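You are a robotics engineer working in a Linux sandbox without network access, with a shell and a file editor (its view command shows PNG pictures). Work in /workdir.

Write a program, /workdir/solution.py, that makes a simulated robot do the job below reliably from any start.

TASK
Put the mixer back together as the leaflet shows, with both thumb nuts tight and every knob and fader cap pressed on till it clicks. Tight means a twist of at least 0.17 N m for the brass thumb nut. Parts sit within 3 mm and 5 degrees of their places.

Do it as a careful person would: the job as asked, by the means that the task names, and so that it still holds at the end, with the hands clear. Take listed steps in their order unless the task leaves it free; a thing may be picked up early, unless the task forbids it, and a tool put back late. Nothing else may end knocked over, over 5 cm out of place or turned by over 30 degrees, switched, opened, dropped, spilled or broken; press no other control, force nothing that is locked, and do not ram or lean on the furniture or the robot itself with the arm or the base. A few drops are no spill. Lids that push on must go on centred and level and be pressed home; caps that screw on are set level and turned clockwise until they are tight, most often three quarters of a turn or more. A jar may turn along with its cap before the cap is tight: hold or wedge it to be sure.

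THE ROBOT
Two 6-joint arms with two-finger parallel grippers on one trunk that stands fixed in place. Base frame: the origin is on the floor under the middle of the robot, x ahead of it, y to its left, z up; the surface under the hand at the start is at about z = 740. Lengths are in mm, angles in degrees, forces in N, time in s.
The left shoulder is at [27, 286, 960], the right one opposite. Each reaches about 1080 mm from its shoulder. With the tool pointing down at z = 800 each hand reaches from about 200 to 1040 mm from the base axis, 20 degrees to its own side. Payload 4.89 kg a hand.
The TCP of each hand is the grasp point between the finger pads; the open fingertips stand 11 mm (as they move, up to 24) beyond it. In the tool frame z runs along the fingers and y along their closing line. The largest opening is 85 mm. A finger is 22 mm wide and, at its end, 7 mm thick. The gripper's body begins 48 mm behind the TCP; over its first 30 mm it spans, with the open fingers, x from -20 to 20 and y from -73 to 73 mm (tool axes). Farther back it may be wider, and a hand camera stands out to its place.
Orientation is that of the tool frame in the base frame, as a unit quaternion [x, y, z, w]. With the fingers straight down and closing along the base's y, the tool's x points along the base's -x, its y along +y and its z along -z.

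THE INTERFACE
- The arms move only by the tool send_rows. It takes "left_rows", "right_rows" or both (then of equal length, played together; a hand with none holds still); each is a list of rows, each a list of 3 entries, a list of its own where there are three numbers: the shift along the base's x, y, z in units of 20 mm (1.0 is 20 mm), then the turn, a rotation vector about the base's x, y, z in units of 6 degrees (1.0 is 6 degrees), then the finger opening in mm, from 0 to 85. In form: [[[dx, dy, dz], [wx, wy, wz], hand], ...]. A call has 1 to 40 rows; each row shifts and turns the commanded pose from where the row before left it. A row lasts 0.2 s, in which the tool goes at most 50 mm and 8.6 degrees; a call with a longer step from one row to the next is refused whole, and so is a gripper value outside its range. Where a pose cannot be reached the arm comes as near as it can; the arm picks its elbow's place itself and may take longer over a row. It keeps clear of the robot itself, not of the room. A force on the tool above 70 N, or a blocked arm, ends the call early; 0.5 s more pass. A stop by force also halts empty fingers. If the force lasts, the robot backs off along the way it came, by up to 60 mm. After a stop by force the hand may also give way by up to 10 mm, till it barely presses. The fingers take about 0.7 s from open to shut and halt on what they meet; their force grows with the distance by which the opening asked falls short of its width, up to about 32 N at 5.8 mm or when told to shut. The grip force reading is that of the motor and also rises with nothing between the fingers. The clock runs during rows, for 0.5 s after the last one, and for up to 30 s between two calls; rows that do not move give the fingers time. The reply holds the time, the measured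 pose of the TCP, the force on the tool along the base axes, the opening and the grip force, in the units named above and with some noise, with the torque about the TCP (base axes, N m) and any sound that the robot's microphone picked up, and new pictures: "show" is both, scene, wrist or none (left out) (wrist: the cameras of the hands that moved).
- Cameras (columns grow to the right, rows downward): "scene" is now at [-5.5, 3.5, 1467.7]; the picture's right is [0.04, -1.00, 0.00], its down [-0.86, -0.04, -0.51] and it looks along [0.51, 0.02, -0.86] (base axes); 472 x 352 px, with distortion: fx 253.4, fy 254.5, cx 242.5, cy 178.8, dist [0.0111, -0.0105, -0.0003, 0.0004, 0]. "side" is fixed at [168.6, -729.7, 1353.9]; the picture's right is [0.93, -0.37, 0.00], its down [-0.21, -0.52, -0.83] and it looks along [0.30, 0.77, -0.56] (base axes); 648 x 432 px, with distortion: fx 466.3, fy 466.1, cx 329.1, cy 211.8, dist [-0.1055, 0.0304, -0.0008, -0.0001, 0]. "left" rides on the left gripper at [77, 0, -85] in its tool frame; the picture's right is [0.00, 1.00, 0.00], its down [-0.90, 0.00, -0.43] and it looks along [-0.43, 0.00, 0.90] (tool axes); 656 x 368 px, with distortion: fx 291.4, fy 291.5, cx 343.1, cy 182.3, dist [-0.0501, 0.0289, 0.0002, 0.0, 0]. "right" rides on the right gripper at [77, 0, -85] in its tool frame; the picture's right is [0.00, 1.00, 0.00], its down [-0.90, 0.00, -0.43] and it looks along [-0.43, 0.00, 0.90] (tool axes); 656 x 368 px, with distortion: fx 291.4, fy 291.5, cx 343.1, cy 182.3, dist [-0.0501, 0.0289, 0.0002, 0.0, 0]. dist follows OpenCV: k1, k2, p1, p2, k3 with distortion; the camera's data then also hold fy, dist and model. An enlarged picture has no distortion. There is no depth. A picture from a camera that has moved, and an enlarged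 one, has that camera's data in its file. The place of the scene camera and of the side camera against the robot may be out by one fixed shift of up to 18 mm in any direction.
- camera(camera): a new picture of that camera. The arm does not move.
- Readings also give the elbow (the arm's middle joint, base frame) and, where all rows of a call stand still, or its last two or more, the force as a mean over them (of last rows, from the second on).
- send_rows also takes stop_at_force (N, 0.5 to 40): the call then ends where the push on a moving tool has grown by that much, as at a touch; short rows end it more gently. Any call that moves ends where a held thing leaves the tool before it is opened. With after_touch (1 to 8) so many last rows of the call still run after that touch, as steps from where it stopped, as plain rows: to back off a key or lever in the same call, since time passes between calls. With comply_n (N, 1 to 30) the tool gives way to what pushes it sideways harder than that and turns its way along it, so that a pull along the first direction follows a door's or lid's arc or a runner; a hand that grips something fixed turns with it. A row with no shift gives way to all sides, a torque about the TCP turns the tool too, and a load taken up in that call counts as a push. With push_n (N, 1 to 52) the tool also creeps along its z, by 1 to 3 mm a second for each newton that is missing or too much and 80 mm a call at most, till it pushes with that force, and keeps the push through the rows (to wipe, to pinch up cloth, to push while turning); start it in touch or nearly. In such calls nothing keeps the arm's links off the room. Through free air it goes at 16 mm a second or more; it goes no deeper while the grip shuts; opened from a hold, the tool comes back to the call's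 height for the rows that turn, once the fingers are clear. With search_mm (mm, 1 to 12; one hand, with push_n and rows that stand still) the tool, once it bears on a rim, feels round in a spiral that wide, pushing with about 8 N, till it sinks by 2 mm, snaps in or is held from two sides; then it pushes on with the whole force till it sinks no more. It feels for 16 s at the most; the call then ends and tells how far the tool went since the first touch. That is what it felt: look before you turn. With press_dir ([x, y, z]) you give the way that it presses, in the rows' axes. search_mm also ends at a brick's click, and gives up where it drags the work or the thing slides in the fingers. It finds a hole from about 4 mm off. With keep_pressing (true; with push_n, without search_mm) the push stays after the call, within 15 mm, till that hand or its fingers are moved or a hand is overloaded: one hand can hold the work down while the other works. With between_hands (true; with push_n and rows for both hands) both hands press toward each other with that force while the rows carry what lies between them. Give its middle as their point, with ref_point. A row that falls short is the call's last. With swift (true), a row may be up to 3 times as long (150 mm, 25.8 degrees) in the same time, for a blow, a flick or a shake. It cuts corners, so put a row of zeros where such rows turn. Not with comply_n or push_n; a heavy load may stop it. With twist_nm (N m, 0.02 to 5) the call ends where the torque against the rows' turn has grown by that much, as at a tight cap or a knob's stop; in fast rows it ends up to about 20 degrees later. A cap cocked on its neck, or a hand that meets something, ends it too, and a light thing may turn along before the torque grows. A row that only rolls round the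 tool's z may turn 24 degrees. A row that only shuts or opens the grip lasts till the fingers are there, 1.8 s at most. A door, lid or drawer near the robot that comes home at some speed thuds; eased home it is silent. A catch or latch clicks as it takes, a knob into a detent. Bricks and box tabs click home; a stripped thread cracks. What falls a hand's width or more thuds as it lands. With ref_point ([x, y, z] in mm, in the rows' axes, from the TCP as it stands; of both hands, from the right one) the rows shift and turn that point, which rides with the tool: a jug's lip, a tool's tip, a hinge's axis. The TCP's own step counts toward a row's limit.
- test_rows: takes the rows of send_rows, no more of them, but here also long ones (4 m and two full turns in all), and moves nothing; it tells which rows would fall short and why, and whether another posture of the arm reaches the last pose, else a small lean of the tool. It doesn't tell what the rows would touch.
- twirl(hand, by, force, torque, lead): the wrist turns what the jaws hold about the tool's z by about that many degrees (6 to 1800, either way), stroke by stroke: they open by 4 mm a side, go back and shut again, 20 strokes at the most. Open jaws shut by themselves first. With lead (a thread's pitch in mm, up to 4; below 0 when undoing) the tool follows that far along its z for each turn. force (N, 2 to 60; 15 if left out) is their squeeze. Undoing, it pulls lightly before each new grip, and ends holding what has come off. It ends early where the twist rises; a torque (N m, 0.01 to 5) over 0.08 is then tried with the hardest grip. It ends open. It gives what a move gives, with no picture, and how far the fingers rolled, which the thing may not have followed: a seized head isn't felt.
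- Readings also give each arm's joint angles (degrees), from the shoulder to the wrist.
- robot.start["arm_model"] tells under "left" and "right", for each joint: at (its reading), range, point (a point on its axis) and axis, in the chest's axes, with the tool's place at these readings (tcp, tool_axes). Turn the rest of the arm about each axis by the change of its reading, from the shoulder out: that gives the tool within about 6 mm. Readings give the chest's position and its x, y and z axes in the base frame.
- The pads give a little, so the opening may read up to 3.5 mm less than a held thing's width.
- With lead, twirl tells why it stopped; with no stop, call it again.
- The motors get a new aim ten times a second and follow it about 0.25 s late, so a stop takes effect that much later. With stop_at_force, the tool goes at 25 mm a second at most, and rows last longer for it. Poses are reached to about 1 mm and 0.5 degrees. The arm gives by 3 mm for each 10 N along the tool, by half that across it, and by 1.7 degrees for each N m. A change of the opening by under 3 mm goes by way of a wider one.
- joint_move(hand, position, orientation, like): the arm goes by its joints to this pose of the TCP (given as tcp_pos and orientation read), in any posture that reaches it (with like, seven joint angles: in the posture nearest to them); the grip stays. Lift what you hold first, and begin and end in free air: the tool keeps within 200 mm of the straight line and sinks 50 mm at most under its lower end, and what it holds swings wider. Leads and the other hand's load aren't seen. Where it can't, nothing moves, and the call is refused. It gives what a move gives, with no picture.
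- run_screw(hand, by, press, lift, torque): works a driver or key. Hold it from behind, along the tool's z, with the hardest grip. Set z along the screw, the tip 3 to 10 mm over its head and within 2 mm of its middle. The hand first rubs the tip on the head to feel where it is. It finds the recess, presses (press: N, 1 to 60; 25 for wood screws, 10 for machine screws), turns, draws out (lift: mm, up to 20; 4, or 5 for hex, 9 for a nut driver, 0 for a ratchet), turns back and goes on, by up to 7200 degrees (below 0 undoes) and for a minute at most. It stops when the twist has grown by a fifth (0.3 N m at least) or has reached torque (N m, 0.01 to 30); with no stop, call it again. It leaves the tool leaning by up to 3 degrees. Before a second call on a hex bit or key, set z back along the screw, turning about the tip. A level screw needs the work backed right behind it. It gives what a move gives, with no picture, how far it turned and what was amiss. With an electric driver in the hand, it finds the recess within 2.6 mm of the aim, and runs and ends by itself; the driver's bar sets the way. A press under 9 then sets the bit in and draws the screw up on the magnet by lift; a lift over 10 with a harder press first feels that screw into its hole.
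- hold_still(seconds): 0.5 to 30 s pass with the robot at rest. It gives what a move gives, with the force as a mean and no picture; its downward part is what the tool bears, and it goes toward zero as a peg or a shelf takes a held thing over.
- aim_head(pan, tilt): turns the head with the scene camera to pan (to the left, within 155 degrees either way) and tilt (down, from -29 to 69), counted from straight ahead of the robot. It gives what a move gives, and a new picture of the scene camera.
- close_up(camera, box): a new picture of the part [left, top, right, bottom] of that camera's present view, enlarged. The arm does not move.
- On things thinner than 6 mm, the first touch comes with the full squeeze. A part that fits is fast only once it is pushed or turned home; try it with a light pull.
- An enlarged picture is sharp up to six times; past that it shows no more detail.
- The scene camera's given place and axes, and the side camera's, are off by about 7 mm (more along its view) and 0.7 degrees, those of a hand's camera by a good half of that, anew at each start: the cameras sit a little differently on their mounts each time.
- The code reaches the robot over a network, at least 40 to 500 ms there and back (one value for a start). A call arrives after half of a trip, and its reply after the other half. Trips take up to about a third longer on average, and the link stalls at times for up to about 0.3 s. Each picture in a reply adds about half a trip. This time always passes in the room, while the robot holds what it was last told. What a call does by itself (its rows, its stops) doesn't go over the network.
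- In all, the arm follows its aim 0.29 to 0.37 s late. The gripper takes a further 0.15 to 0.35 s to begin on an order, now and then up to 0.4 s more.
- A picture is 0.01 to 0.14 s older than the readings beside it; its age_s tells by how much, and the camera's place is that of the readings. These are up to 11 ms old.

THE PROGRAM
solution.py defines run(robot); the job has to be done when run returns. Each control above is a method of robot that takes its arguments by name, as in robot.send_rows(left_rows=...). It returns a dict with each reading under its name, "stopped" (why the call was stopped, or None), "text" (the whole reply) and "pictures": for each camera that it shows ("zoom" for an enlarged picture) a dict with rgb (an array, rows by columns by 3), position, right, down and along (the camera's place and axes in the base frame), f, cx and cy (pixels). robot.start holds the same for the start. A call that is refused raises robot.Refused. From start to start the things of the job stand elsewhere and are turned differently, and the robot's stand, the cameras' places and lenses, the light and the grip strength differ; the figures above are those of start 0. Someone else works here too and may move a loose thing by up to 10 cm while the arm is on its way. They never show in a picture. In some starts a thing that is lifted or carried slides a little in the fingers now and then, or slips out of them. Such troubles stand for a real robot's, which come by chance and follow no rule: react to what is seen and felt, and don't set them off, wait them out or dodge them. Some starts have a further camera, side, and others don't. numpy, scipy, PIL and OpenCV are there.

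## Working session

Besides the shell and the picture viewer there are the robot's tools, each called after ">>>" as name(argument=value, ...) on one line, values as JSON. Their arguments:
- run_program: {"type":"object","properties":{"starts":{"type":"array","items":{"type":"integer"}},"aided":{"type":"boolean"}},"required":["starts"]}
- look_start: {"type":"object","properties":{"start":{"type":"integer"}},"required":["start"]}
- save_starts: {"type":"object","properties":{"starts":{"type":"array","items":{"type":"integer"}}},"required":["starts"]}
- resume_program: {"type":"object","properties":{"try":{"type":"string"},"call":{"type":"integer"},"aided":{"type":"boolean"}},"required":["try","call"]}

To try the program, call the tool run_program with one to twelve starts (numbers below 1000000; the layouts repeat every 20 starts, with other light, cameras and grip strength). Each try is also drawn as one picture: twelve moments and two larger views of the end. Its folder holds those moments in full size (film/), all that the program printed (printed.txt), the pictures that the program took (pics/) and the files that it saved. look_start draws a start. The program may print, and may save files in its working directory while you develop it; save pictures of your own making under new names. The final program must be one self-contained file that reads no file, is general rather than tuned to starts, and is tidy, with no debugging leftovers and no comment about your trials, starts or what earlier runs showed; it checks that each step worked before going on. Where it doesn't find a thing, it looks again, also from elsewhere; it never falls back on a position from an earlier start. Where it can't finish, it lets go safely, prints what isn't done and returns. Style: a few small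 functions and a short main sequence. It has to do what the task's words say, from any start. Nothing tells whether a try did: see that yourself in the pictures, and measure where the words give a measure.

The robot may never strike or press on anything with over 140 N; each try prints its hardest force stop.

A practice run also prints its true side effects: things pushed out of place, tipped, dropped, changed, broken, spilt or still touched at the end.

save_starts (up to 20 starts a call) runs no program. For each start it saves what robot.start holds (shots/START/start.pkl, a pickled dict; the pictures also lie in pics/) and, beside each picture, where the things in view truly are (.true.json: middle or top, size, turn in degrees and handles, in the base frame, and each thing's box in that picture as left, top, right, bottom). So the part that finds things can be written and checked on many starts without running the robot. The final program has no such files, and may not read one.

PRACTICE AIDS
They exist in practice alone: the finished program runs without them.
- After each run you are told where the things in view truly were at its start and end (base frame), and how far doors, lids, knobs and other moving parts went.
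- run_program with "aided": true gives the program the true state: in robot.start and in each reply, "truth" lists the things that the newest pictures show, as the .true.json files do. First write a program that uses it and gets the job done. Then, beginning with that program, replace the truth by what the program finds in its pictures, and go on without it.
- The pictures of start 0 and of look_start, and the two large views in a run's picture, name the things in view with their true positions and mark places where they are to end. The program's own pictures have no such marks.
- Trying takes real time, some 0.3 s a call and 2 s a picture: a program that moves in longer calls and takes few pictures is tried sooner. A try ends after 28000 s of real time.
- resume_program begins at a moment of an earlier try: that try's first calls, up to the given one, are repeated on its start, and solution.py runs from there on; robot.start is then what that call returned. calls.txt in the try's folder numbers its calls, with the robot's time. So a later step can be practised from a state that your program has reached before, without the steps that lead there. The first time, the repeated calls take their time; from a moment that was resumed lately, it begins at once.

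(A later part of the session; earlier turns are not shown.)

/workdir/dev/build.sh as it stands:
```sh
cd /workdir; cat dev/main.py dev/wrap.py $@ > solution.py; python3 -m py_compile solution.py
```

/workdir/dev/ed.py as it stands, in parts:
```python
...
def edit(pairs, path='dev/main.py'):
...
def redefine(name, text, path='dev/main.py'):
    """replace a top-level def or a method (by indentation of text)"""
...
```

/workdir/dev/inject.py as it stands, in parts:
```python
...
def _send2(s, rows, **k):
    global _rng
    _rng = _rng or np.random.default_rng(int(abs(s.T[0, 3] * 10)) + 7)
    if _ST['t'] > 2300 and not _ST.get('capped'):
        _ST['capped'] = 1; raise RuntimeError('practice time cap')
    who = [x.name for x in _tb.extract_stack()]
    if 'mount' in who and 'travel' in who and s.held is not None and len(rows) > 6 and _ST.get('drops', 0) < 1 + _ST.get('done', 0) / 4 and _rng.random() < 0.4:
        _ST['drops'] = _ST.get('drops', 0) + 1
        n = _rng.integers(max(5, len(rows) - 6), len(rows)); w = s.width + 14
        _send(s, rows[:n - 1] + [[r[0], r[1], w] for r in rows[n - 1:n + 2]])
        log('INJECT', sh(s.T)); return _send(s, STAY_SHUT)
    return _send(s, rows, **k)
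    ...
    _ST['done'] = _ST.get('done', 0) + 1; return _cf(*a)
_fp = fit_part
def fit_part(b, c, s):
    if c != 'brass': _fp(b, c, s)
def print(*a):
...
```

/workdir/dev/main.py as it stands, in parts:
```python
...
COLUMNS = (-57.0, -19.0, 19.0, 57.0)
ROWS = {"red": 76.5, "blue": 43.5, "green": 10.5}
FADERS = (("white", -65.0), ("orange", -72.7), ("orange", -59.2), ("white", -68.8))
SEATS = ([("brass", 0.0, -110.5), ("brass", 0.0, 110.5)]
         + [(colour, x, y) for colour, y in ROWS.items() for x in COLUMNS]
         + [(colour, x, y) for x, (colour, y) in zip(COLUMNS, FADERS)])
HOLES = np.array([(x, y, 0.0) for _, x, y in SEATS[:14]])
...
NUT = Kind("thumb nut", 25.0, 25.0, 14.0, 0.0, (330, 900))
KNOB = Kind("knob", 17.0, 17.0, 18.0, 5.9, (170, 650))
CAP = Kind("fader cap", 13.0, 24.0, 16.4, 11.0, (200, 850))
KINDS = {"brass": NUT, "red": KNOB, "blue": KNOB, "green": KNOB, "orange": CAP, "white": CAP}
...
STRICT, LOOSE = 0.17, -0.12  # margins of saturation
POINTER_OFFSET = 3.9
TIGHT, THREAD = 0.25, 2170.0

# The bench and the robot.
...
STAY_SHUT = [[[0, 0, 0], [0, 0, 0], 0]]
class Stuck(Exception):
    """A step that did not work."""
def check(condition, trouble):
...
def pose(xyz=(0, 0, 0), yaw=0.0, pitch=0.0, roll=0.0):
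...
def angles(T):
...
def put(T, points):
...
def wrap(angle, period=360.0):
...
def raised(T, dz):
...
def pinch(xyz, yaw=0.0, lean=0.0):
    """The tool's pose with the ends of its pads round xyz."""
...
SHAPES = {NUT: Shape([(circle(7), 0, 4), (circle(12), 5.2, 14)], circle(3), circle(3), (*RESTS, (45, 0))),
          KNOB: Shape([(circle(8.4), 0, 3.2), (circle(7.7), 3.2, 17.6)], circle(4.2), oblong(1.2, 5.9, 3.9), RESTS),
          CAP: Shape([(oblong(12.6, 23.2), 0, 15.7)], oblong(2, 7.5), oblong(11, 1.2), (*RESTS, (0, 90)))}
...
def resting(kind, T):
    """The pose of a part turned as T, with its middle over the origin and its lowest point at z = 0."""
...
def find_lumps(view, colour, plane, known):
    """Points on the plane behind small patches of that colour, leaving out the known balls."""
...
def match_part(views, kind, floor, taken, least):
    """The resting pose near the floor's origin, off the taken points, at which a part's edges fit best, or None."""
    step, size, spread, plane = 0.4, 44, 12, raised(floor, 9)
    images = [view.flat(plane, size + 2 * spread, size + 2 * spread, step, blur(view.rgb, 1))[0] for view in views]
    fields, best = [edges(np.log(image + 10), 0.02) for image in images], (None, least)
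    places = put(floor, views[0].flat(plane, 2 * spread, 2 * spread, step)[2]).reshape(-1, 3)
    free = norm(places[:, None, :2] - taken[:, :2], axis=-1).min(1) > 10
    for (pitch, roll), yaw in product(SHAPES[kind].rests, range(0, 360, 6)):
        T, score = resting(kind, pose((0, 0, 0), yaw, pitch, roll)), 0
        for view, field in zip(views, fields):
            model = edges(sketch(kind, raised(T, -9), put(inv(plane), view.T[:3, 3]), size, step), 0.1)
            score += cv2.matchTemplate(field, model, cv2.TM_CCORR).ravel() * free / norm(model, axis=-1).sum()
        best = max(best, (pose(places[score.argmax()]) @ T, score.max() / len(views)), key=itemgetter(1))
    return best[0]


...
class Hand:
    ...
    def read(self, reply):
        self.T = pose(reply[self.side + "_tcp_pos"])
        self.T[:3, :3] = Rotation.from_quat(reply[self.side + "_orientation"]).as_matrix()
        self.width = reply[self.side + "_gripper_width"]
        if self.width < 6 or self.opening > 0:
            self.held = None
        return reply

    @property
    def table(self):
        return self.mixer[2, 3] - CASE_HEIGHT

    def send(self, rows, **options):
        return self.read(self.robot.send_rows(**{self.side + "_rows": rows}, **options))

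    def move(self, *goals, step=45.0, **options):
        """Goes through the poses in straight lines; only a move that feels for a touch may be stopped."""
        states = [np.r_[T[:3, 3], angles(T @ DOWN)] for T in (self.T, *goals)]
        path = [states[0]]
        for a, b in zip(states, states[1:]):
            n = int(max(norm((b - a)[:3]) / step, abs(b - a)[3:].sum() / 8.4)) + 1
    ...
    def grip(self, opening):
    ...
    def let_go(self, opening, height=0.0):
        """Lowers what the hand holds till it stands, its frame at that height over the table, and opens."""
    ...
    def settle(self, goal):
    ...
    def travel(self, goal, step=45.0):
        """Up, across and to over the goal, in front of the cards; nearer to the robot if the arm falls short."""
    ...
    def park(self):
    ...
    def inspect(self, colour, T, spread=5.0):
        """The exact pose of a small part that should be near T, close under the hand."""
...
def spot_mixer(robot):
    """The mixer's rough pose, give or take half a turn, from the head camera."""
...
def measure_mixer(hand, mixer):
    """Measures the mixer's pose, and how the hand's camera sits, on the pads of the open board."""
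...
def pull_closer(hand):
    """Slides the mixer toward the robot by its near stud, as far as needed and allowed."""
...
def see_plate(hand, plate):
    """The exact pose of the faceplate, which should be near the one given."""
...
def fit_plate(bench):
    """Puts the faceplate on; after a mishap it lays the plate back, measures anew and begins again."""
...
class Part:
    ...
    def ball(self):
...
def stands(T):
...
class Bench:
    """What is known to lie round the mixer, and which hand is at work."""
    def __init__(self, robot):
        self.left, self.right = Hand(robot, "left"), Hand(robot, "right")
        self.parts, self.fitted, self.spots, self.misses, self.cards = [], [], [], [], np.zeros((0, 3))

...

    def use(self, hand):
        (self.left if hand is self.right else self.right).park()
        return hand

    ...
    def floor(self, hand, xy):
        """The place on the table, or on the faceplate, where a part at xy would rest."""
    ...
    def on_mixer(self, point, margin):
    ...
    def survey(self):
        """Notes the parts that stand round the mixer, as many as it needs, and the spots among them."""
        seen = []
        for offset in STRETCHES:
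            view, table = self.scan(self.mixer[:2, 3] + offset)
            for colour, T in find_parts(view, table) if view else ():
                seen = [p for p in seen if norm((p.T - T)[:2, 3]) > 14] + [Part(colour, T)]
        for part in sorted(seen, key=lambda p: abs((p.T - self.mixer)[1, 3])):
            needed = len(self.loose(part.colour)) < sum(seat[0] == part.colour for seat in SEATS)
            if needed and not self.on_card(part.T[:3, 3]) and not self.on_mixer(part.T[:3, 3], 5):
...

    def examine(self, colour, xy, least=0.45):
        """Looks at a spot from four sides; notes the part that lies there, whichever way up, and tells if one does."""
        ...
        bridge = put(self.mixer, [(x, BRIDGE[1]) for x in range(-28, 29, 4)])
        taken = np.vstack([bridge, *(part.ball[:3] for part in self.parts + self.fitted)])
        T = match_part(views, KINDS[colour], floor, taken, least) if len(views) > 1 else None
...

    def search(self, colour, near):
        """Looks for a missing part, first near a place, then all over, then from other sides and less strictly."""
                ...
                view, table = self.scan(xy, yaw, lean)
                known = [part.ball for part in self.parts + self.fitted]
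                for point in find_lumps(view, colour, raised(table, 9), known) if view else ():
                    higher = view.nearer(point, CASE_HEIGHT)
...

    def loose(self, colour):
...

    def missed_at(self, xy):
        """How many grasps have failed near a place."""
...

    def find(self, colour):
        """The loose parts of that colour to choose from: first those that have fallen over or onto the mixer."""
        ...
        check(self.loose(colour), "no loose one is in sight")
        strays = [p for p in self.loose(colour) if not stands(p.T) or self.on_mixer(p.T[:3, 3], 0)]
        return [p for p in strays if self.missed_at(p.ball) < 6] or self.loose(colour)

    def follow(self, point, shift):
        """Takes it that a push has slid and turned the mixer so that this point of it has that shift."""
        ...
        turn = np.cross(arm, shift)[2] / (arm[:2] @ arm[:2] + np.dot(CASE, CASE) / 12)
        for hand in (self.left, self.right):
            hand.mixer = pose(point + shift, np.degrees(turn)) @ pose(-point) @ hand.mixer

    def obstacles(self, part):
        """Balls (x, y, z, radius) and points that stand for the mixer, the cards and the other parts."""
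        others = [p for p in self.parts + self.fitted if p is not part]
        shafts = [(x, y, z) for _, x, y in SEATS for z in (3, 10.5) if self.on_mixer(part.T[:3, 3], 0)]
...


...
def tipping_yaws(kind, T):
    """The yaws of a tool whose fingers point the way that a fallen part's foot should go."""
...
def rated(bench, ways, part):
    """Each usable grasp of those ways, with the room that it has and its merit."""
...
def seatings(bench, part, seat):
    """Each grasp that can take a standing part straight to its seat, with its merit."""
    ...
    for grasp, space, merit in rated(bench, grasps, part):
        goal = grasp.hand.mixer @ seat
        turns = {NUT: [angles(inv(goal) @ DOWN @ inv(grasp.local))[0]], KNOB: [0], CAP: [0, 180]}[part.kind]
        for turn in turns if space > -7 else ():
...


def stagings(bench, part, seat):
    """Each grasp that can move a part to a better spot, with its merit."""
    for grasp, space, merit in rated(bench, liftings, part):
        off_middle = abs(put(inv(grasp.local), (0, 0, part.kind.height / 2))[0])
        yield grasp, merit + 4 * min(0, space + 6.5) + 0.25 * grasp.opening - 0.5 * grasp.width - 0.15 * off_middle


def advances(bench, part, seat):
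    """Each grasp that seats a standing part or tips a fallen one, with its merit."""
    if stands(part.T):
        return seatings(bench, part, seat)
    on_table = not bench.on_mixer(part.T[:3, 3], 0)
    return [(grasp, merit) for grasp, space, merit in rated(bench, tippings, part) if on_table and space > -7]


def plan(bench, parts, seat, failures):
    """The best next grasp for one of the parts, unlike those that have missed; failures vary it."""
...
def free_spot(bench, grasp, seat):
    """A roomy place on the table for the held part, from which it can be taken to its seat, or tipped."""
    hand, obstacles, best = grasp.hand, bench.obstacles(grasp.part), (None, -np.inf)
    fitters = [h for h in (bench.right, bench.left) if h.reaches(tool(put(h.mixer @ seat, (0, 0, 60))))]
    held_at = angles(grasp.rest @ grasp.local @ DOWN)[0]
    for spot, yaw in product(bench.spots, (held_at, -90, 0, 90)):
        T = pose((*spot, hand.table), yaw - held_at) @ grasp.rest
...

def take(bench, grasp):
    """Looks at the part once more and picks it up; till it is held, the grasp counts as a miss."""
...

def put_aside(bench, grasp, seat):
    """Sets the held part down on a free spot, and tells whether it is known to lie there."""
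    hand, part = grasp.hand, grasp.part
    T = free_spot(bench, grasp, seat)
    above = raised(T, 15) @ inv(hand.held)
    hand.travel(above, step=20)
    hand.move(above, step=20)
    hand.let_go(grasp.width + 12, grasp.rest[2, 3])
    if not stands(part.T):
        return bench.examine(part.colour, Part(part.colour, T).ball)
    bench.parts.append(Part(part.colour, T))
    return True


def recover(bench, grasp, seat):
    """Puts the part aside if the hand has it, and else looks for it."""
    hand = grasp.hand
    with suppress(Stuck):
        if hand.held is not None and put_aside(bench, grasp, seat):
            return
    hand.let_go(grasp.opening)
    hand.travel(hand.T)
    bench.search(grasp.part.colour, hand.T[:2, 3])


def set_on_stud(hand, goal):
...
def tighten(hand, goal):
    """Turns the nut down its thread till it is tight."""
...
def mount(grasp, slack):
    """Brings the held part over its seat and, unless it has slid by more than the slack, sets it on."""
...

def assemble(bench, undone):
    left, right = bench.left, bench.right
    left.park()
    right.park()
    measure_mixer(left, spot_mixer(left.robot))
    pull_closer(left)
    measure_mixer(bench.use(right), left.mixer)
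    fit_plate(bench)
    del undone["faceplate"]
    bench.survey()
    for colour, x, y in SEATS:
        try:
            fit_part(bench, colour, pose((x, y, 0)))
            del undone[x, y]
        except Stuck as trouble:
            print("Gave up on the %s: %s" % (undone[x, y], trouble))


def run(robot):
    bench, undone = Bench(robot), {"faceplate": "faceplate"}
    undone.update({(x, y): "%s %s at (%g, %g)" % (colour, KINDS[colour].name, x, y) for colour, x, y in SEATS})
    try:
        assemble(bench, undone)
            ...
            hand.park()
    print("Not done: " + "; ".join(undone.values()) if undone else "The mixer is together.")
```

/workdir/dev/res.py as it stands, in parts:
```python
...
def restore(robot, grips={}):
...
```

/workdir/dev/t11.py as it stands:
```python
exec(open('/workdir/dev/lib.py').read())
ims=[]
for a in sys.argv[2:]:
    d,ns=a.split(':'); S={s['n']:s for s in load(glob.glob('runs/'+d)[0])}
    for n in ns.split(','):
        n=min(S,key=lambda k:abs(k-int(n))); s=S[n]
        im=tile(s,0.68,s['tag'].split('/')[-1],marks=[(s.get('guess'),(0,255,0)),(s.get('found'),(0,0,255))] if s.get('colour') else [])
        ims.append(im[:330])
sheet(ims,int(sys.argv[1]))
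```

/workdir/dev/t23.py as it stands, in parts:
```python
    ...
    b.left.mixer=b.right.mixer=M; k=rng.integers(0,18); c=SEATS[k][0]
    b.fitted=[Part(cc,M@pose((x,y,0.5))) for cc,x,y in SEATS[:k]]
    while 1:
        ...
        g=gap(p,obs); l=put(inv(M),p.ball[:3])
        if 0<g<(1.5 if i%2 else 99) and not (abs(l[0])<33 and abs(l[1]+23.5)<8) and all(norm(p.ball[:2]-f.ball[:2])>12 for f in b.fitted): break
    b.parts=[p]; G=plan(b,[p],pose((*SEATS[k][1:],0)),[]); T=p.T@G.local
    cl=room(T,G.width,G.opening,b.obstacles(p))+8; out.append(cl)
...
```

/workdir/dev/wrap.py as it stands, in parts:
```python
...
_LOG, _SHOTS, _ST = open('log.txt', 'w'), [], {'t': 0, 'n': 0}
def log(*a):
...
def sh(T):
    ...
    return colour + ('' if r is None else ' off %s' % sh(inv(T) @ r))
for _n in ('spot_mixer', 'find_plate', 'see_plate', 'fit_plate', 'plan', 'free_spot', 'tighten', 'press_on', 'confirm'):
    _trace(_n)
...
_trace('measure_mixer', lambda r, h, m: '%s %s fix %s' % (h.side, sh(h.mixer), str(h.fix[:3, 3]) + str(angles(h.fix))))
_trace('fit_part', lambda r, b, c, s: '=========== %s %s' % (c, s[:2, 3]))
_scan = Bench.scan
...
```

View /workdir/pics/a.png

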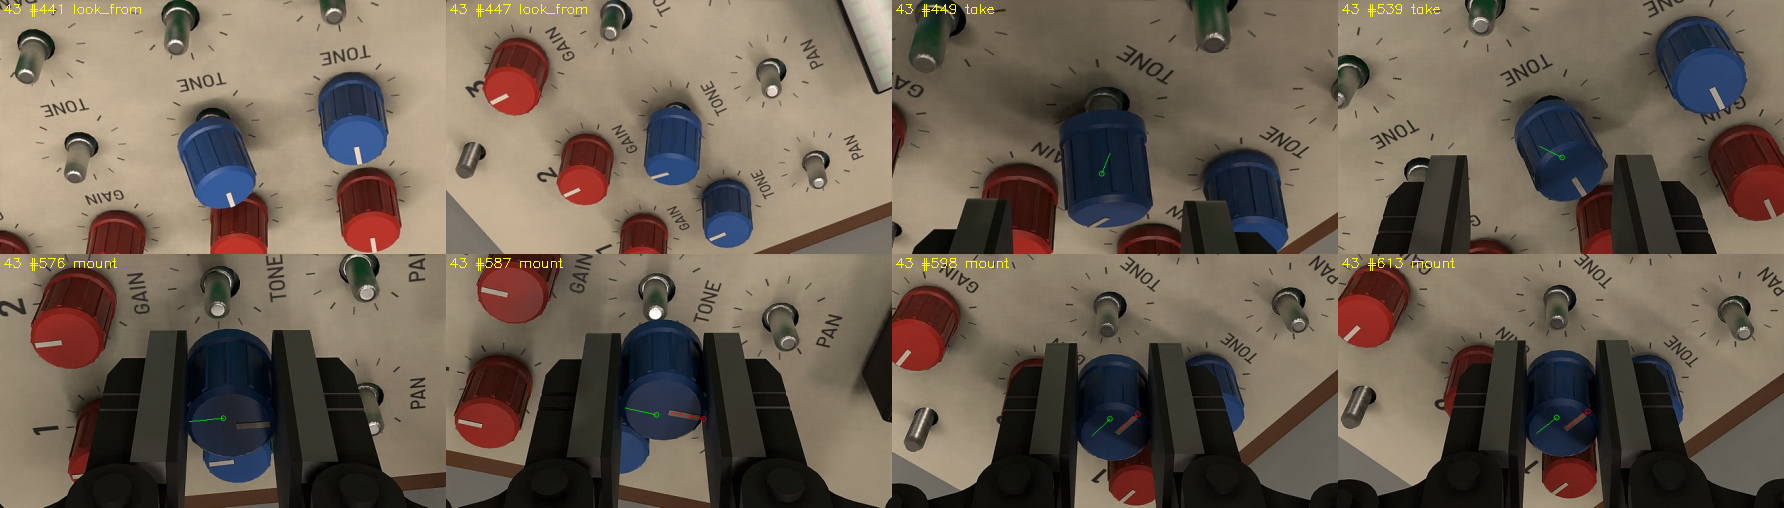

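```bash
cd /workdir; python3 - <<'E'
import glob,re
for d in sorted(glob.glob('runs/0[12]*_start*')):
    try: L=open(d+'/log.txt').read().split('\n')
    except: continue
    for i,l in enumerate(L):
        if 'held thing left' in l and not any('INJECT' in x for x in L[i:i+3]):
            nxt=next((re.sub(r'\s+',' ',x[12:70]) for x in L[i:i+25] if 'match_part [' in x),'')
            what=next((x[18:40] for x in L[i:i+3] if 'PRINT' in x),'')
            print(d[5:],l[:5],what,re.search(r'\} (\[.*?\])',l).group(1),nxt)
E
grep -h "faceplate\|bridge" runs/021_start5[14]/log.txt | cut -c1-120; awk '$1>=30 && $1<=60' runs/021_start51/log.txt | cut -c1-190 | sed 's/  */ /g'
```

```text
011_start0   40   [422.2, 257.0, 851.4] 
014_start23   57  Faceplate: stopped in  [724.8, 179.0, 850.8] 
  45   89.4 PRINT The faceplate: the faceplate is not where it should be
  96  201.0 PRINT The faceplate: the faceplate rests on the shafts
  46   90.4 PRINT The faceplate: the faceplate rests on the shafts
  86  179.9 PRINT The faceplate: the fingers missed the meter bridge
 37 69.8 find_plate [552.3 392.1 742.6][-91.8 -0.3 -0.5] 
 39 74.8 see_plate [552.7 392.2 742.1][-91.7 -0.2 0.3] 
 41 78.0 ['move', '_send2'] {'stop_at_force': 10} [529.6, 393.0, 769.1] F [0.0, 0.6, -0.3] w 39.7 
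 45 89.4 PRINT The faceplate: the faceplate is not where it should be
 48 105.8 ['move', '_send2'] {'stop_at_force': 4} [530.3, 392.1, 775.8] F [-0.4, -0.1, -2.6] w 16.0 the force on the tool changed by as much as w Traceback (most recent call last):
  File "<stdin>", line 9, in <module>
AttributeError: 'NoneType' object has no attribute 'group'
```

```bash
cd /workdir; python3 - <<'E'
import glob,re
for d in sorted(glob.glob('runs/0[12]*_start*')):
    try: L=open(d+'/log.txt').read().split('\n')
    except: continue
    for i,l in enumerate(L):
        m=re.search(r'\} (\[.*?\])',l)
        if 'held thing left' in l and m and not any('INJECT' in x for x in L[i:i+3]):
            nxt=next((re.sub(r'\s+',' ',x[23:70]) for x in L[i:i+25] if 'match_part [' in x),'')
            what=next((x[18:36] for x in L[i:i+3] if 'PRINT' in x),'')
            print(d[5:],l[:5],what,m.group(1),nxt)
E
awk '$1>=80 && $1<=110' runs/021_start51/log.txt | cut -c1-170 | sed 's/  */ /g'; echo; awk '$1>=38 && $1<=100' runs/021_start54/log.txt | cut -c1-170 | sed 's/  */ /g'; python3 dev/t11.py 4 021_start51:45,93 021_start54:43,84
```

```text
011_start0   40   [422.2, 257.0, 851.4] 
014_start23   57  Faceplate: stopped [724.8, 179.0, 850.8] 
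014_start32  313  The orange fader c [322.8, 42.7, 846.4] 
015_start37  121  The brass thumb nu [303.7, -4.5, 846.7] 
015_start37  239  The blue knob: sto [569.9, -189.9, 843.7] 
015_start37  410  Gave up on the blu [621.9, -205.3, 837.2] 
015_start43   19  Stopped: stopped i [691.4, 119.6, 808.7] 
015_start51   76  The brass thumb nu [605.6, 204.0, 844.7] 
017_start37  289  The blue knob: it  [531.9, -0.2, 845.9] [ 580.6 -172.4 757.3][ 0. -0. 0.] 
017_start37  509   [437.5, -126.4, 842.8] [434.2 -91.7 746. ][96. 90. 0.] 
017_start40 1323   [265.5, -217.5, 827.1] [ 327.8 -176.1 740. ][12. 0. 0.] 
017_start40 1345  The orange fader c [384.2, 7.6, 847.5] 
017_start48  341  The green knob: it [586.9, 282.7, 846.2] [568. 327.3 747.7][-42. 90. 0.] 
017_start52   40  The faceplate: it  [361.5, 374.3, 853.0] 
017_start53  322  The blue knob: it  [477.8, 166.0, 846.3] [442.4 99.7 794.9][132. 90. 0.] 
017_start53 9534   The green knob: i [414.6, -49.3, 847.1]  [ 322.9 -144. 747.9][132. 90. 0.] 
021_start48  135   [586.4, -101.5, 845.2] [ 608.5 -119.4 756.8][18. -0. 0.] 
021_start51  251  The red knob: it h [602.9, -124.0, 847.0] [569.7 -88.6 748. ][-24. 90. 0.] 
021_start51  508  The green knob: it [448.2, 24.9, 845.2] [424.9 -51.5 748. ][-126. 90. 0.] 
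021_start51  676   [509.6, 10.8, 779.6] [538.4 22.3 745.9][-126. 90. 0.] 
021_start51  768  The white fader ca [625.5, -210.9, 845.1] [ 688.6 -204.6 739.6][132. 0. 0.] 
 84 175.8 find_plate [554.3 390.9 743.3][-92.5 -0.5 -0.4] 
 86 180.8 see_plate [554.6 390.7 741.9][-92.2 0. 0.3] 
 88 183.9 ['move', '_send2'] {'stop_at_force': 10} [530.8, 391.9, 766.3] F [0.2, 0.1, -0.3] w 39.8 
 92 195.5 see_plate [452. 178.2 828.4][89.6 0. -0.2] 
 95 199.8 ['move', '_send2'] {'stop_at_force': 5} [475.6, 171.3, 815.1] F [-0.5, 3.8, -3.3] w 16.2 the force on the tool changed by as much as w 
 96 201.0 ['move', '_send2'] {'stop_at_force': 10} [475.5, 171.6, 814.5] F [0.3, -0.2, -3.5] w 16.2 the force on the tool changed by as much as w 
 96 201.0 PRINT The faceplate: the faceplate rests on the shafts
 99 217.7 ['move', '_send2'] {'stop_at_force': 4} [529.9, 395.8, 767.4] F [-0.2, -0.2, -2.3] w 16.2 the force on the tool changed by as much as w 

 38 73.5 ['move', '_send2'] {'stop_at_force': 10} [523.6, 333.9, 769.2] F [0.8, 0.0, -0.5] w 39.9 
 42 84.8 see_plate [550.6 97.3 826.5][-89.7 0.3 0.1] 
 45 88.5 ['move', '_send2'] {'stop_at_force': 5} [526.7, 97.5, 827.3] F [3.1, 3.6, -5.7] w 16.1 the force on the tool changed by as much as w 
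 46 90.4 ['move', '_send2'] {'stop_at_force': 10} [526.5, 97.4, 817.0] F [-0.8, 3.5, -1.7] w 16.1 the force on the tool changed by as much as w 
 46 90.4 PRINT The faceplate: the faceplate rests on the shafts
 48 105.7 ['move', '_send2'] {'stop_at_force': 4} [523.3, 334.3, 769.2] F [-1.1, -0.1, -2.6] w 16.1 the force on the tool changed by as much as w 
 63 134.1 measure_mixer None right [551.4 98.8 786.9][-89.1 0. -0. ] fix [ 0.2 2.1 -6.9][-0.2 0.2 -0.2]
 77 163.3 measure_mixer None left [550.2 99.2 786.5][-88.8 -0. -0. ] fix [-4.5 -2.1 3.7][-0.4 -0. -0.1]
 81 170.3 find_plate [499.8 338.3 742.7][82.1 -0.2 0.7] 
 83 175.0 see_plate [499.2 338. 741.9][82. -0.1 0.2] 
 85 178.3 ['move', '_send2'] {'stop_at_force': 10} [522.1, 334.0, 768.9] F [0.2, -0.7, 0.5] w 40.2 
 86 179.9 PRINT The faceplate: the fingers missed the meter bridge
 90 186.0 find_plate [554.7 311.1 742.9][82.4 0.3 0.5] 
 92 190.7 see_plate [554.3 310.7 742.2][82.4 -0.1 0.2] 
 94 194.1 ['move', '_send2'] {'stop_at_force': 10} [576.3, 307.9, 768.0] F [0.6, 0.2, 0.1] w 40.1 
 98 205.6 see_plate [549.5 100.1 825.8][-88.5 0.7 -0. ] 
 100 208.9 ['move', '_send2'] {'stop_at_force': 5} [528.2, 97.5, 812.2] F [-1.7, -0.2, -1.9] w 16.0 
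```

View /workdir/pics/a.png

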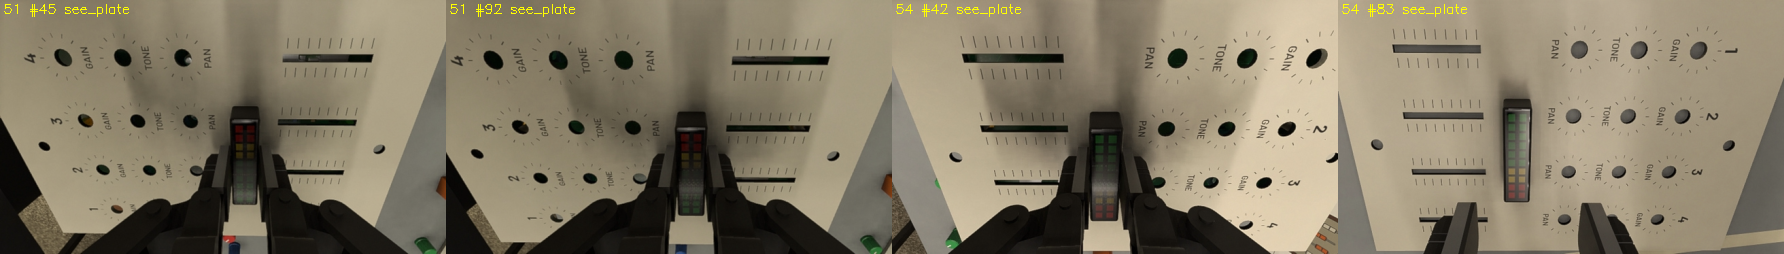

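```bash
cd /workdir; python3 - <<'E'
import sys; sys.path.insert(0,'dev')
from ed import *
edit([('''    for (pitch, roll), yaw in product(SHAPES[kind].rests, range(0, 360, 6)):
        T, score = resting(kind, pose((0, 0, 0), yaw, pitch, roll)), 0
''','''    rests = [resting(kind, pose((0, 0, 0), 0, *rest)) for rest in SHAPES[kind].rests] + [pose((0, 0, PERCH))]
    for rest, yaw in product(rests, range(0, 360, 6)):
        T, score = pose(yaw=yaw) @ rest, 0
'''),
('POINTER_OFFSET = 3.9\n','POINTER_OFFSET = 3.9\nPERCH = 8.0  # how high a part sits loose on its shaft\n'),
('product(bench.spots, (held_at, -90, 0, 90))','product(bench.spots, (held_at, *range(-90, 91, 30)))'),
('self.parts, self.fitted, self.spots, self.misses, self.cards = [], [], [], [], np.zeros((0, 3))','self.parts, self.fitted, self.spots, self.misses, self.cards = [], {}, [], [], np.zeros((0, 3))'),
('''    def use(self, hand):''','''    @property
    def known(self):
        return self.parts + [grasp.part for grasp in self.fitted.values()]

    def use(self, hand):'''),
('part.ball[:3] for part in self.parts + self.fitted','part.ball[:3] for part in self.known'),
('''                known = [part.ball for part in self.parts + self.fitted]
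                for point in find_lumps(view, colour, raised(table, 9), known) if view else ():''','''                for point in find_lumps(view, colour, raised(table, 9), [p.ball for p in self.known]) if view else ():'''),
('for p in self.parts + self.fitted if p is not part','for p in self.known if p is not part'),
('''        for hand in (self.left, self.right):
            hand.mixer = pose(point + shift, np.degrees(turn)) @ pose(-point) @ hand.mixer
''','''        motion = pose(point + shift, np.degrees(turn)) @ pose(-point)
        for hand in (self.left, self.right):
            hand.mixer = motion @ hand.mixer
        for grasp in self.fitted.values():
            grasp.part.T = motion @ grasp.part.T
'''),
('''    if stands(part.T):
        T = hand.inspect(part.colour, pose(bench.floor(hand, part.T[:2, 3]), angles(part.T)[0]), 7.0)
        part.T, around = T, T @ grasp.local if part.kind is CAP else pose((T - part.T)[:3, 3]) @ around
''','''    if bench.ready(part):
        part.T = hand.inspect(part.colour, pose((*part.T[:2, 3], hand.table), angles(part.T)[0]), 7.0)
        around = part.T @ grasp.local
'''),
('''    def missed_at(self, xy):''','''    def ready(self, part):
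        """Whether the part stands upright on the table."""
        return stands(part.T) and not self.on_mixer(part.ball[:3], 0)

    def missed_at(self, xy):'''),
('''        strays = [p for p in self.loose(colour) if not stands(p.T) or self.on_mixer(p.T[:3, 3], 0)]
        return [p for p in strays if self.missed_at(p.ball) < 6] or self.loose(colour)''',
'''        return [p for p in self.loose(colour) if not self.ready(p) and self.missed_at(p.ball) < 6] or self.loose(colour)'''),
('''        goal = grasp.hand.mixer @ seat
''','''        goal = grasp.hand.mixer @ pose((seat.x, seat.y, 0))
'''),
('put(h.mixer @ seat, (0, 0, 60))','put(h.mixer, (seat.x, seat.y, 60))'),
('''SEATS = ([("brass", 0.0, -110.5), ("brass", 0.0, 110.5)]
         + [(colour, x, y) for colour, y in ROWS.items() for x in COLUMNS]
         + [(colour, x, y) for x, (colour, y) in zip(COLUMNS, FADERS)])''',
'''Seat = namedtuple("Seat", "colour x y")
SEATS = ([Seat("brass", 0.0, -110.5), Seat("brass", 0.0, 110.5)]
         + [Seat(colour, x, y) for colour, y in ROWS.items() for x in COLUMNS]
         + [Seat(colour, x, y) for x, (colour, y) in zip(COLUMNS, FADERS)])'''),
('sum(seat[0] == part.colour for seat in SEATS)','sum(seat.colour == part.colour for seat in SEATS)'),
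])
redefine('stagings','''
def stagings(bench, part, seat):
    """Each grasp that can move a part to a better spot, and there turn it to be tipped, with its merit."""
    turn = pose(yaw=-90 - tipping_yaws(part.kind, part.T)[0] if abs(part.T[2, 2]) < 0.9 else 0)
    for grasp, space, merit in rated(bench, liftings, part):
        off_middle = abs(put(inv(grasp.local), (0, 0, part.kind.height / 2))[0])
        merit += 4 * min(0, space + 6.5) + 4 * min(0, (turn @ part.T @ grasp.local)[1, 1])
        yield grasp, merit + 0.25 * grasp.opening - 0.5 * grasp.width - 0.15 * off_middle
''')
redefine('advances','''
def advances(bench, part, seat):
    """Each grasp that seats a part that stands on the table, or tips one that lies there, with its merit."""
    if bench.on_mixer(part.ball[:3], 0):
        return []
    if stands(part.T):
        return seatings(bench, part, seat)
    return [(grasp, merit) for grasp, space, merit in rated(bench, tippings, part) if space > -7]
''')
redefine('put_aside','''
def put_aside(bench, grasp, seat):
    """Sets the held part down on a free spot and sees how it rests there."""
    hand, T = grasp.hand, free_spot(bench, grasp, seat)
    above = raised(T, 15) @ inv(hand.held)
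    hand.travel(above, step=20)
    hand.move(above, step=20)
    hand.let_go(grasp.width + 12, grasp.rest[2, 3])
    if not bench.examine(grasp.part.colour, Part(grasp.part.colour, T).ball):
        bench.misses.append(T)
        raise Stuck("it is not where it was put")
''')
redefine('recover','''
def recover(bench, grasp, seat):
    """Puts the part aside if the hand has it, and else looks for it."""
    hand = grasp.hand
    with suppress(Stuck):
        if hand.held is not None:
            return put_aside(bench, grasp, seat)
    hand.let_go(grasp.opening)
    hand.travel(hand.T)
    bench.search(seat.colour, hand.T[:2, 3])
''')
redefine('confirm','''
def reseen(grasp):
    """The pose of a fitted part, looked at from up to three sides; None if it is not on its seat."""
    hand, part = grasp.hand, grasp.part
    hand.opening = grasp.width + 7
    for T in (part.T @ grasp.local, *(pinch(put(part.T, (0, 0, 13)), yaw) for yaw in (-40, 40))):
        with suppress(Stuck):
            hand.travel(T)
            return hand.inspect(part.colour, part.T, 7.0)
    return None


def turn_straight(grasp, T):
    """Grips the fitted knob at T and turns its pointer to the mark."""
    hand, goal = grasp.hand, grasp.part.T
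    hand.travel(T @ grasp.local)
    hand.settle(raised(T @ grasp.local, 20))
    hand.move(raised(T @ grasp.local, 2), step=3, stop_at_force=8)
    hand.grip(0)
    with suppress(Stuck):
        hand.move(hand.T @ pose(yaw=angles(inv(goal) @ hand.inspect(grasp.part.colour, T))[0]))
    hand.grip(grasp.width + 7)


def confirm(bench, seat):
    """Checks that the part sits on its seat, and turns a knob that points askew."""
    grasp = bench.fitted[seat]
    part, _ = grasp.part, bench.use(grasp.hand)
    for tries_left in (3, 2, 1, 0):
        T = reseen(grasp)
        if T is None and part.kind is not NUT:
            del bench.fitted[seat]
        check(T is not None, "it is not on its seat")
        askew = abs(angles(inv(part.T) @ T)[0])
        if askew < 2.5 or part.kind is not KNOB or not tries_left:
            break
        turn_straight(grasp, T)
    if part.kind is not CAP and norm((T - part.T)[:3, 3]) > 2:
        bench.follow(part.T[:3, 3], (T - part.T)[:3, 3])
    check(askew < 5, "it points askew")
''')
redefine('fetch','''
def fetch(bench, seat):
    """Sets a part on the seat, by way of a better spot if need be, and tries again after a mishap."""
    failures = 0
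    for _ in range(16):
        grasp = plan(bench, bench.find(seat.colour), seat, failures)
        try:
            take(bench, grasp)
            if grasp.goal is not None:
                mount(grasp, 2.5 + failures)
                return grasp
        except Stuck as trouble:
            print("The %s: %s" % (name(seat), trouble))
            failures += 1
        recover(bench, grasp, seat)
        if failures > 8:
            break
    raise Stuck("it does not go on")
''')
redefine('fit_part','''
def fit_part(bench, seat):
    grasp = bench.fitted[seat] = fetch(bench, seat)
    grasp.part.T = grasp.goal
    if grasp.part.kind is NUT:
        tighten(grasp.hand, grasp.goal)
    grasp.hand.grip(grasp.width + 7)
    confirm(bench, seat)


def name(seat):
    return "%s %s at (%g, %g)" % (seat.colour, KINDS[seat.colour].name, seat.x, seat.y)


def go_round(bench, step, seats, undone):
    """Takes a step at each of the seats and notes where it has worked."""
    for seat in seats:
        undone.add(name(seat))
        try:
            step(bench, seat)
            undone.remove(name(seat))
        except Stuck as trouble:
            print("The %s: %s" % (name(seat), trouble))
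''')
redefine('assemble','''
def assemble(bench, undone):
    left, right = bench.left, bench.right
    left.park()
    right.park()
    measure_mixer(left, spot_mixer(left.robot))
    pull_closer(left)
    measure_mixer(bench.use(right), left.mixer)
    fit_plate(bench)
    undone.remove("faceplate")
    bench.survey()
    for _ in range(3):
        go_round(bench, fit_part, [seat for seat in SEATS if seat not in bench.fitted], undone)
        go_round(bench, confirm, [seat for seat in bench.fitted if seat.colour != "brass"], undone)
        if not undone:
            break
''')
edit([('''    bench, undone = Bench(robot), {"faceplate": "faceplate"}
    undone.update({(x, y): "%s %s at (%g, %g)" % (colour, KINDS[colour].name, x, y) for colour, x, y in SEATS})
''','''    bench, undone = Bench(robot), {"faceplate", *map(name, SEATS)}
'''),('"; ".join(undone.values())','"; ".join(sorted(undone))'),
('''    grasp = bench.fitted[seat]
    part, _ = grasp.part, bench.use(grasp.hand)
''','''    grasp = bench.fitted[seat]
    part = grasp.part
    bench.use(grasp.hand)
''')])
s=open('dev/wrap.py').read()
s=s.replace("lambda r, b, c, s: '=========== %s %s' % (c, s[:2, 3])","lambda r, b, s: '=========== %s' % (s,)").replace("'press_on', 'confirm')","'press_on', 'turn_straight')")
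open('dev/wrap.py','w').write(s)
s=open('dev/inject.py').read()
s=s.replace("def fit_part(b, c, s):\n    if c != 'brass': _fp(b, c, s)","def fit_part(b, s):\n    if s.colour != 'brass': _fp(b, s)").replace("_ST.get('drops', 0) < 1 + _ST.get('done', 0) / 4","_ST.get('drops', 0) < min(5, 1 + _ST.get('done', 0) / 4)")
open('dev/inject.py','w').write(s)
E
python3 dev/undef.py; sed -i 's/pose((\*SEATS\[k\]\[1:\],0)),\[\])/SEATS[k],0)/; s/b.fitted=\[Part(cc,M@pose((x,y,0.5))) for cc,x,y in SEATS\[:k\]\]/b.fitted={s:Grasp(0,Part(s.colour,M@pose((s.x,s.y,0.5))),0,0,0,0,0) for s in SEATS[:k]}/; s/for f in b.fitted)/for f in b.known)/' dev/t23.py; python3 dev/t23.py 20 | tail -3
cat > dev/x2.py <<'E'
def experiment(robot):
    b=restore(robot,{'left':0.0}); h=b.left
    log('start',sh(h.T))
    r=h.send(STAY_SHUT,push_n=6,search_mm=3); print(sh(h.T), r['stopped'][-150:] if r['stopped'] else None, [v for k,v in r.items() if 'since' in k])
    h.grip(40); h.travel(h.T); print('plate',sh(see_plate(h,h.mixer)),'mixer',sh(h.mixer))
E
python3 dev/res.py 021_start54 46 dev/x2.py; grep -l "rests on the shafts" runs/01[45]*/log.txt | while read f; do echo $f $(grep -B2 "rests on the shafts" $f | cut -c1-110 | sed 's/  */ /g; s/.*force.: [0-9]*}//'); done
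```

```text
unused {'_', 'run'}
long [] 1195
7 blue (0, 0) [-49.  61.  10.] gap 0.7 clear -0.3 w 17 play 12 lean -0 False
12 green (90, 0) [-4. 20.  8.] gap 1.0 clear -1.3 w 18 play 4 lean 0 False
[(-1, np.float64(0.95)), (0, np.float64(0.9)), (0.5, np.float64(0.9)), (1, np.float64(0.9)), (2, np.float64(0.75))] 0.6290045619010926
runs/014_start30/log.txt [500.1, 100.4, 816.3] F [-0.5, 1.1, -3.5] w 15.9 st [500.2, 100.2, 816.1] F [0.4, 1.1, -2.8] w 15.9 st 44 84.9 PRINT Faceplate: the faceplate rests on the shafts
runs/015_start37/log.txt [450.2, 62.1, 824.7] F [-0.1, 0.2, -2.9] w 16.0 sto [450.3, 62.1, 822.0] F [-0.7, 3.5, -1.2] w 16.0 st 46 86.9 PRINT The faceplate: the faceplate rests on the shafts
runs/015_start38/log.txt [497.0, 10.7, 828.4] F [-0.5, 0.3, -1.8] w 15.8 sto [497.2, 10.7, 828.4] F [-0.1, -0.1, -1.6] w 15.8 s 48 103.0 PRINT The faceplate: the faceplate rests on the shafts
runs/015_start42/log.txt [385.9, 12.9, 819.7] F [-3.2, 0.3, -3.9] w 16.0 sto [385.9, 12.8, 815.2] F [-3.9, -0.7, -3.0] w 16.0 s 45 84.4 PRINT The faceplate: the faceplate rests on the shafts
```

>>> resume_program(try="021_start54", call=46, aided=true)

```text
start 54: the program ran to its end; ended at 101 s after 6 calls; force stops 0; side effects: none; picture: runs/022_start54/film.png
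truly, at the start (base frame, mm): open mixer middle [552.0, 99.0, 770.0], turned -89.0 degrees; mixer faceplate middle [500.0, 337.0, 751.0], turned 82.0 degrees; brass thumb nut middle [407.0, -50.0, 747.0], turned 146.0 degrees; brass thumb nut middle [481.0, -152.0, 747.0], turned 10.0 degrees; red mixer knob middle [318.0, 102.0, 749.0], turned -108.0 degrees; red mixer knob middle [600.0, -114.0, 749.0], turned 137.0 degrees; red mixer knob middle [351.0, 192.0, 749.0], turned -37.0 degrees; red mixer knob middle [551.0, -40.0, 749.0], turned 116.0 degrees; blue mixer knob middle [640.0, -128.0, 749.0], turned 15.0 degrees; blue mixer knob middle [435.0, -161.0, 749.0], turned 103.0 degrees; blue mixer knob middle [465.0, -39.0, 749.0], turned 37.0 degrees; blue mixer knob middle [364.0, -189.0, 749.0], turned 122.0 degrees; green mixer knob middle [601.0, -34.0, 749.0], turned 80.0 degrees; green mixer knob middle [348.0, -86.0, 749.0], turned 119.0 degrees; green mixer knob middle [364.0, 10.0, 749.0], turned -50.0 degrees; green mixer knob middle [682.0, -49.0, 749.0], turned -34.0 degrees
truly, at the end (base frame, mm): open mixer middle [552.0, 99.0, 770.0], turned -89.0 degrees; mixer faceplate middle [553.0, 99.0, 795.0], turned -89.0 degrees; brass thumb nut middle [407.0, -50.0, 747.0], turned 146.0 degrees; brass thumb nut middle [481.0, -152.0, 747.0], turned 10.0 degrees; red mixer knob middle [318.0, 102.0, 749.0], turned -108.0 degrees; red mixer knob middle [600.0, -114.0, 749.0], turned 137.0 degrees; red mixer knob middle [351.0, 192.0, 749.0], turned -37.0 degrees; red mixer knob middle [551.0, -40.0, 749.0], turned 116.0 degrees; blue mixer knob middle [640.0, -128.0, 749.0], turned 15.0 degrees; blue mixer knob middle [435.0, -161.0, 749.0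], turned 103.0 degrees; blue mixer knob middle [465.0, -39.0, 749.0], turned 37.0 degrees; blue mixer knob middle [364.0, -189.0, 749.0], turned 122.0 degrees; green mixer knob middle [601.0, -34.0, 749.0], turned 80.0 degrees; green mixer knob middle [348.0, -86.0, 749.0], turned 119.0 degrees; green mixer knob middle [364.0, 10.0, 749.0], turned -50.0 degrees; green mixer knob middle [682.0, -49.0, 749.0], turned -34.0 degrees
#3 [527.7  98.7 812.8][-89.6  -0.2   0.4] stopped in row 1 (left hand): it sank and bears again, or is held from 
#6 plate [550.5 100.2 786.5][-89.9  -0.3  -0.1] mixer [550.3  99.1 786.4][-89.4   0.   -0. ]
```

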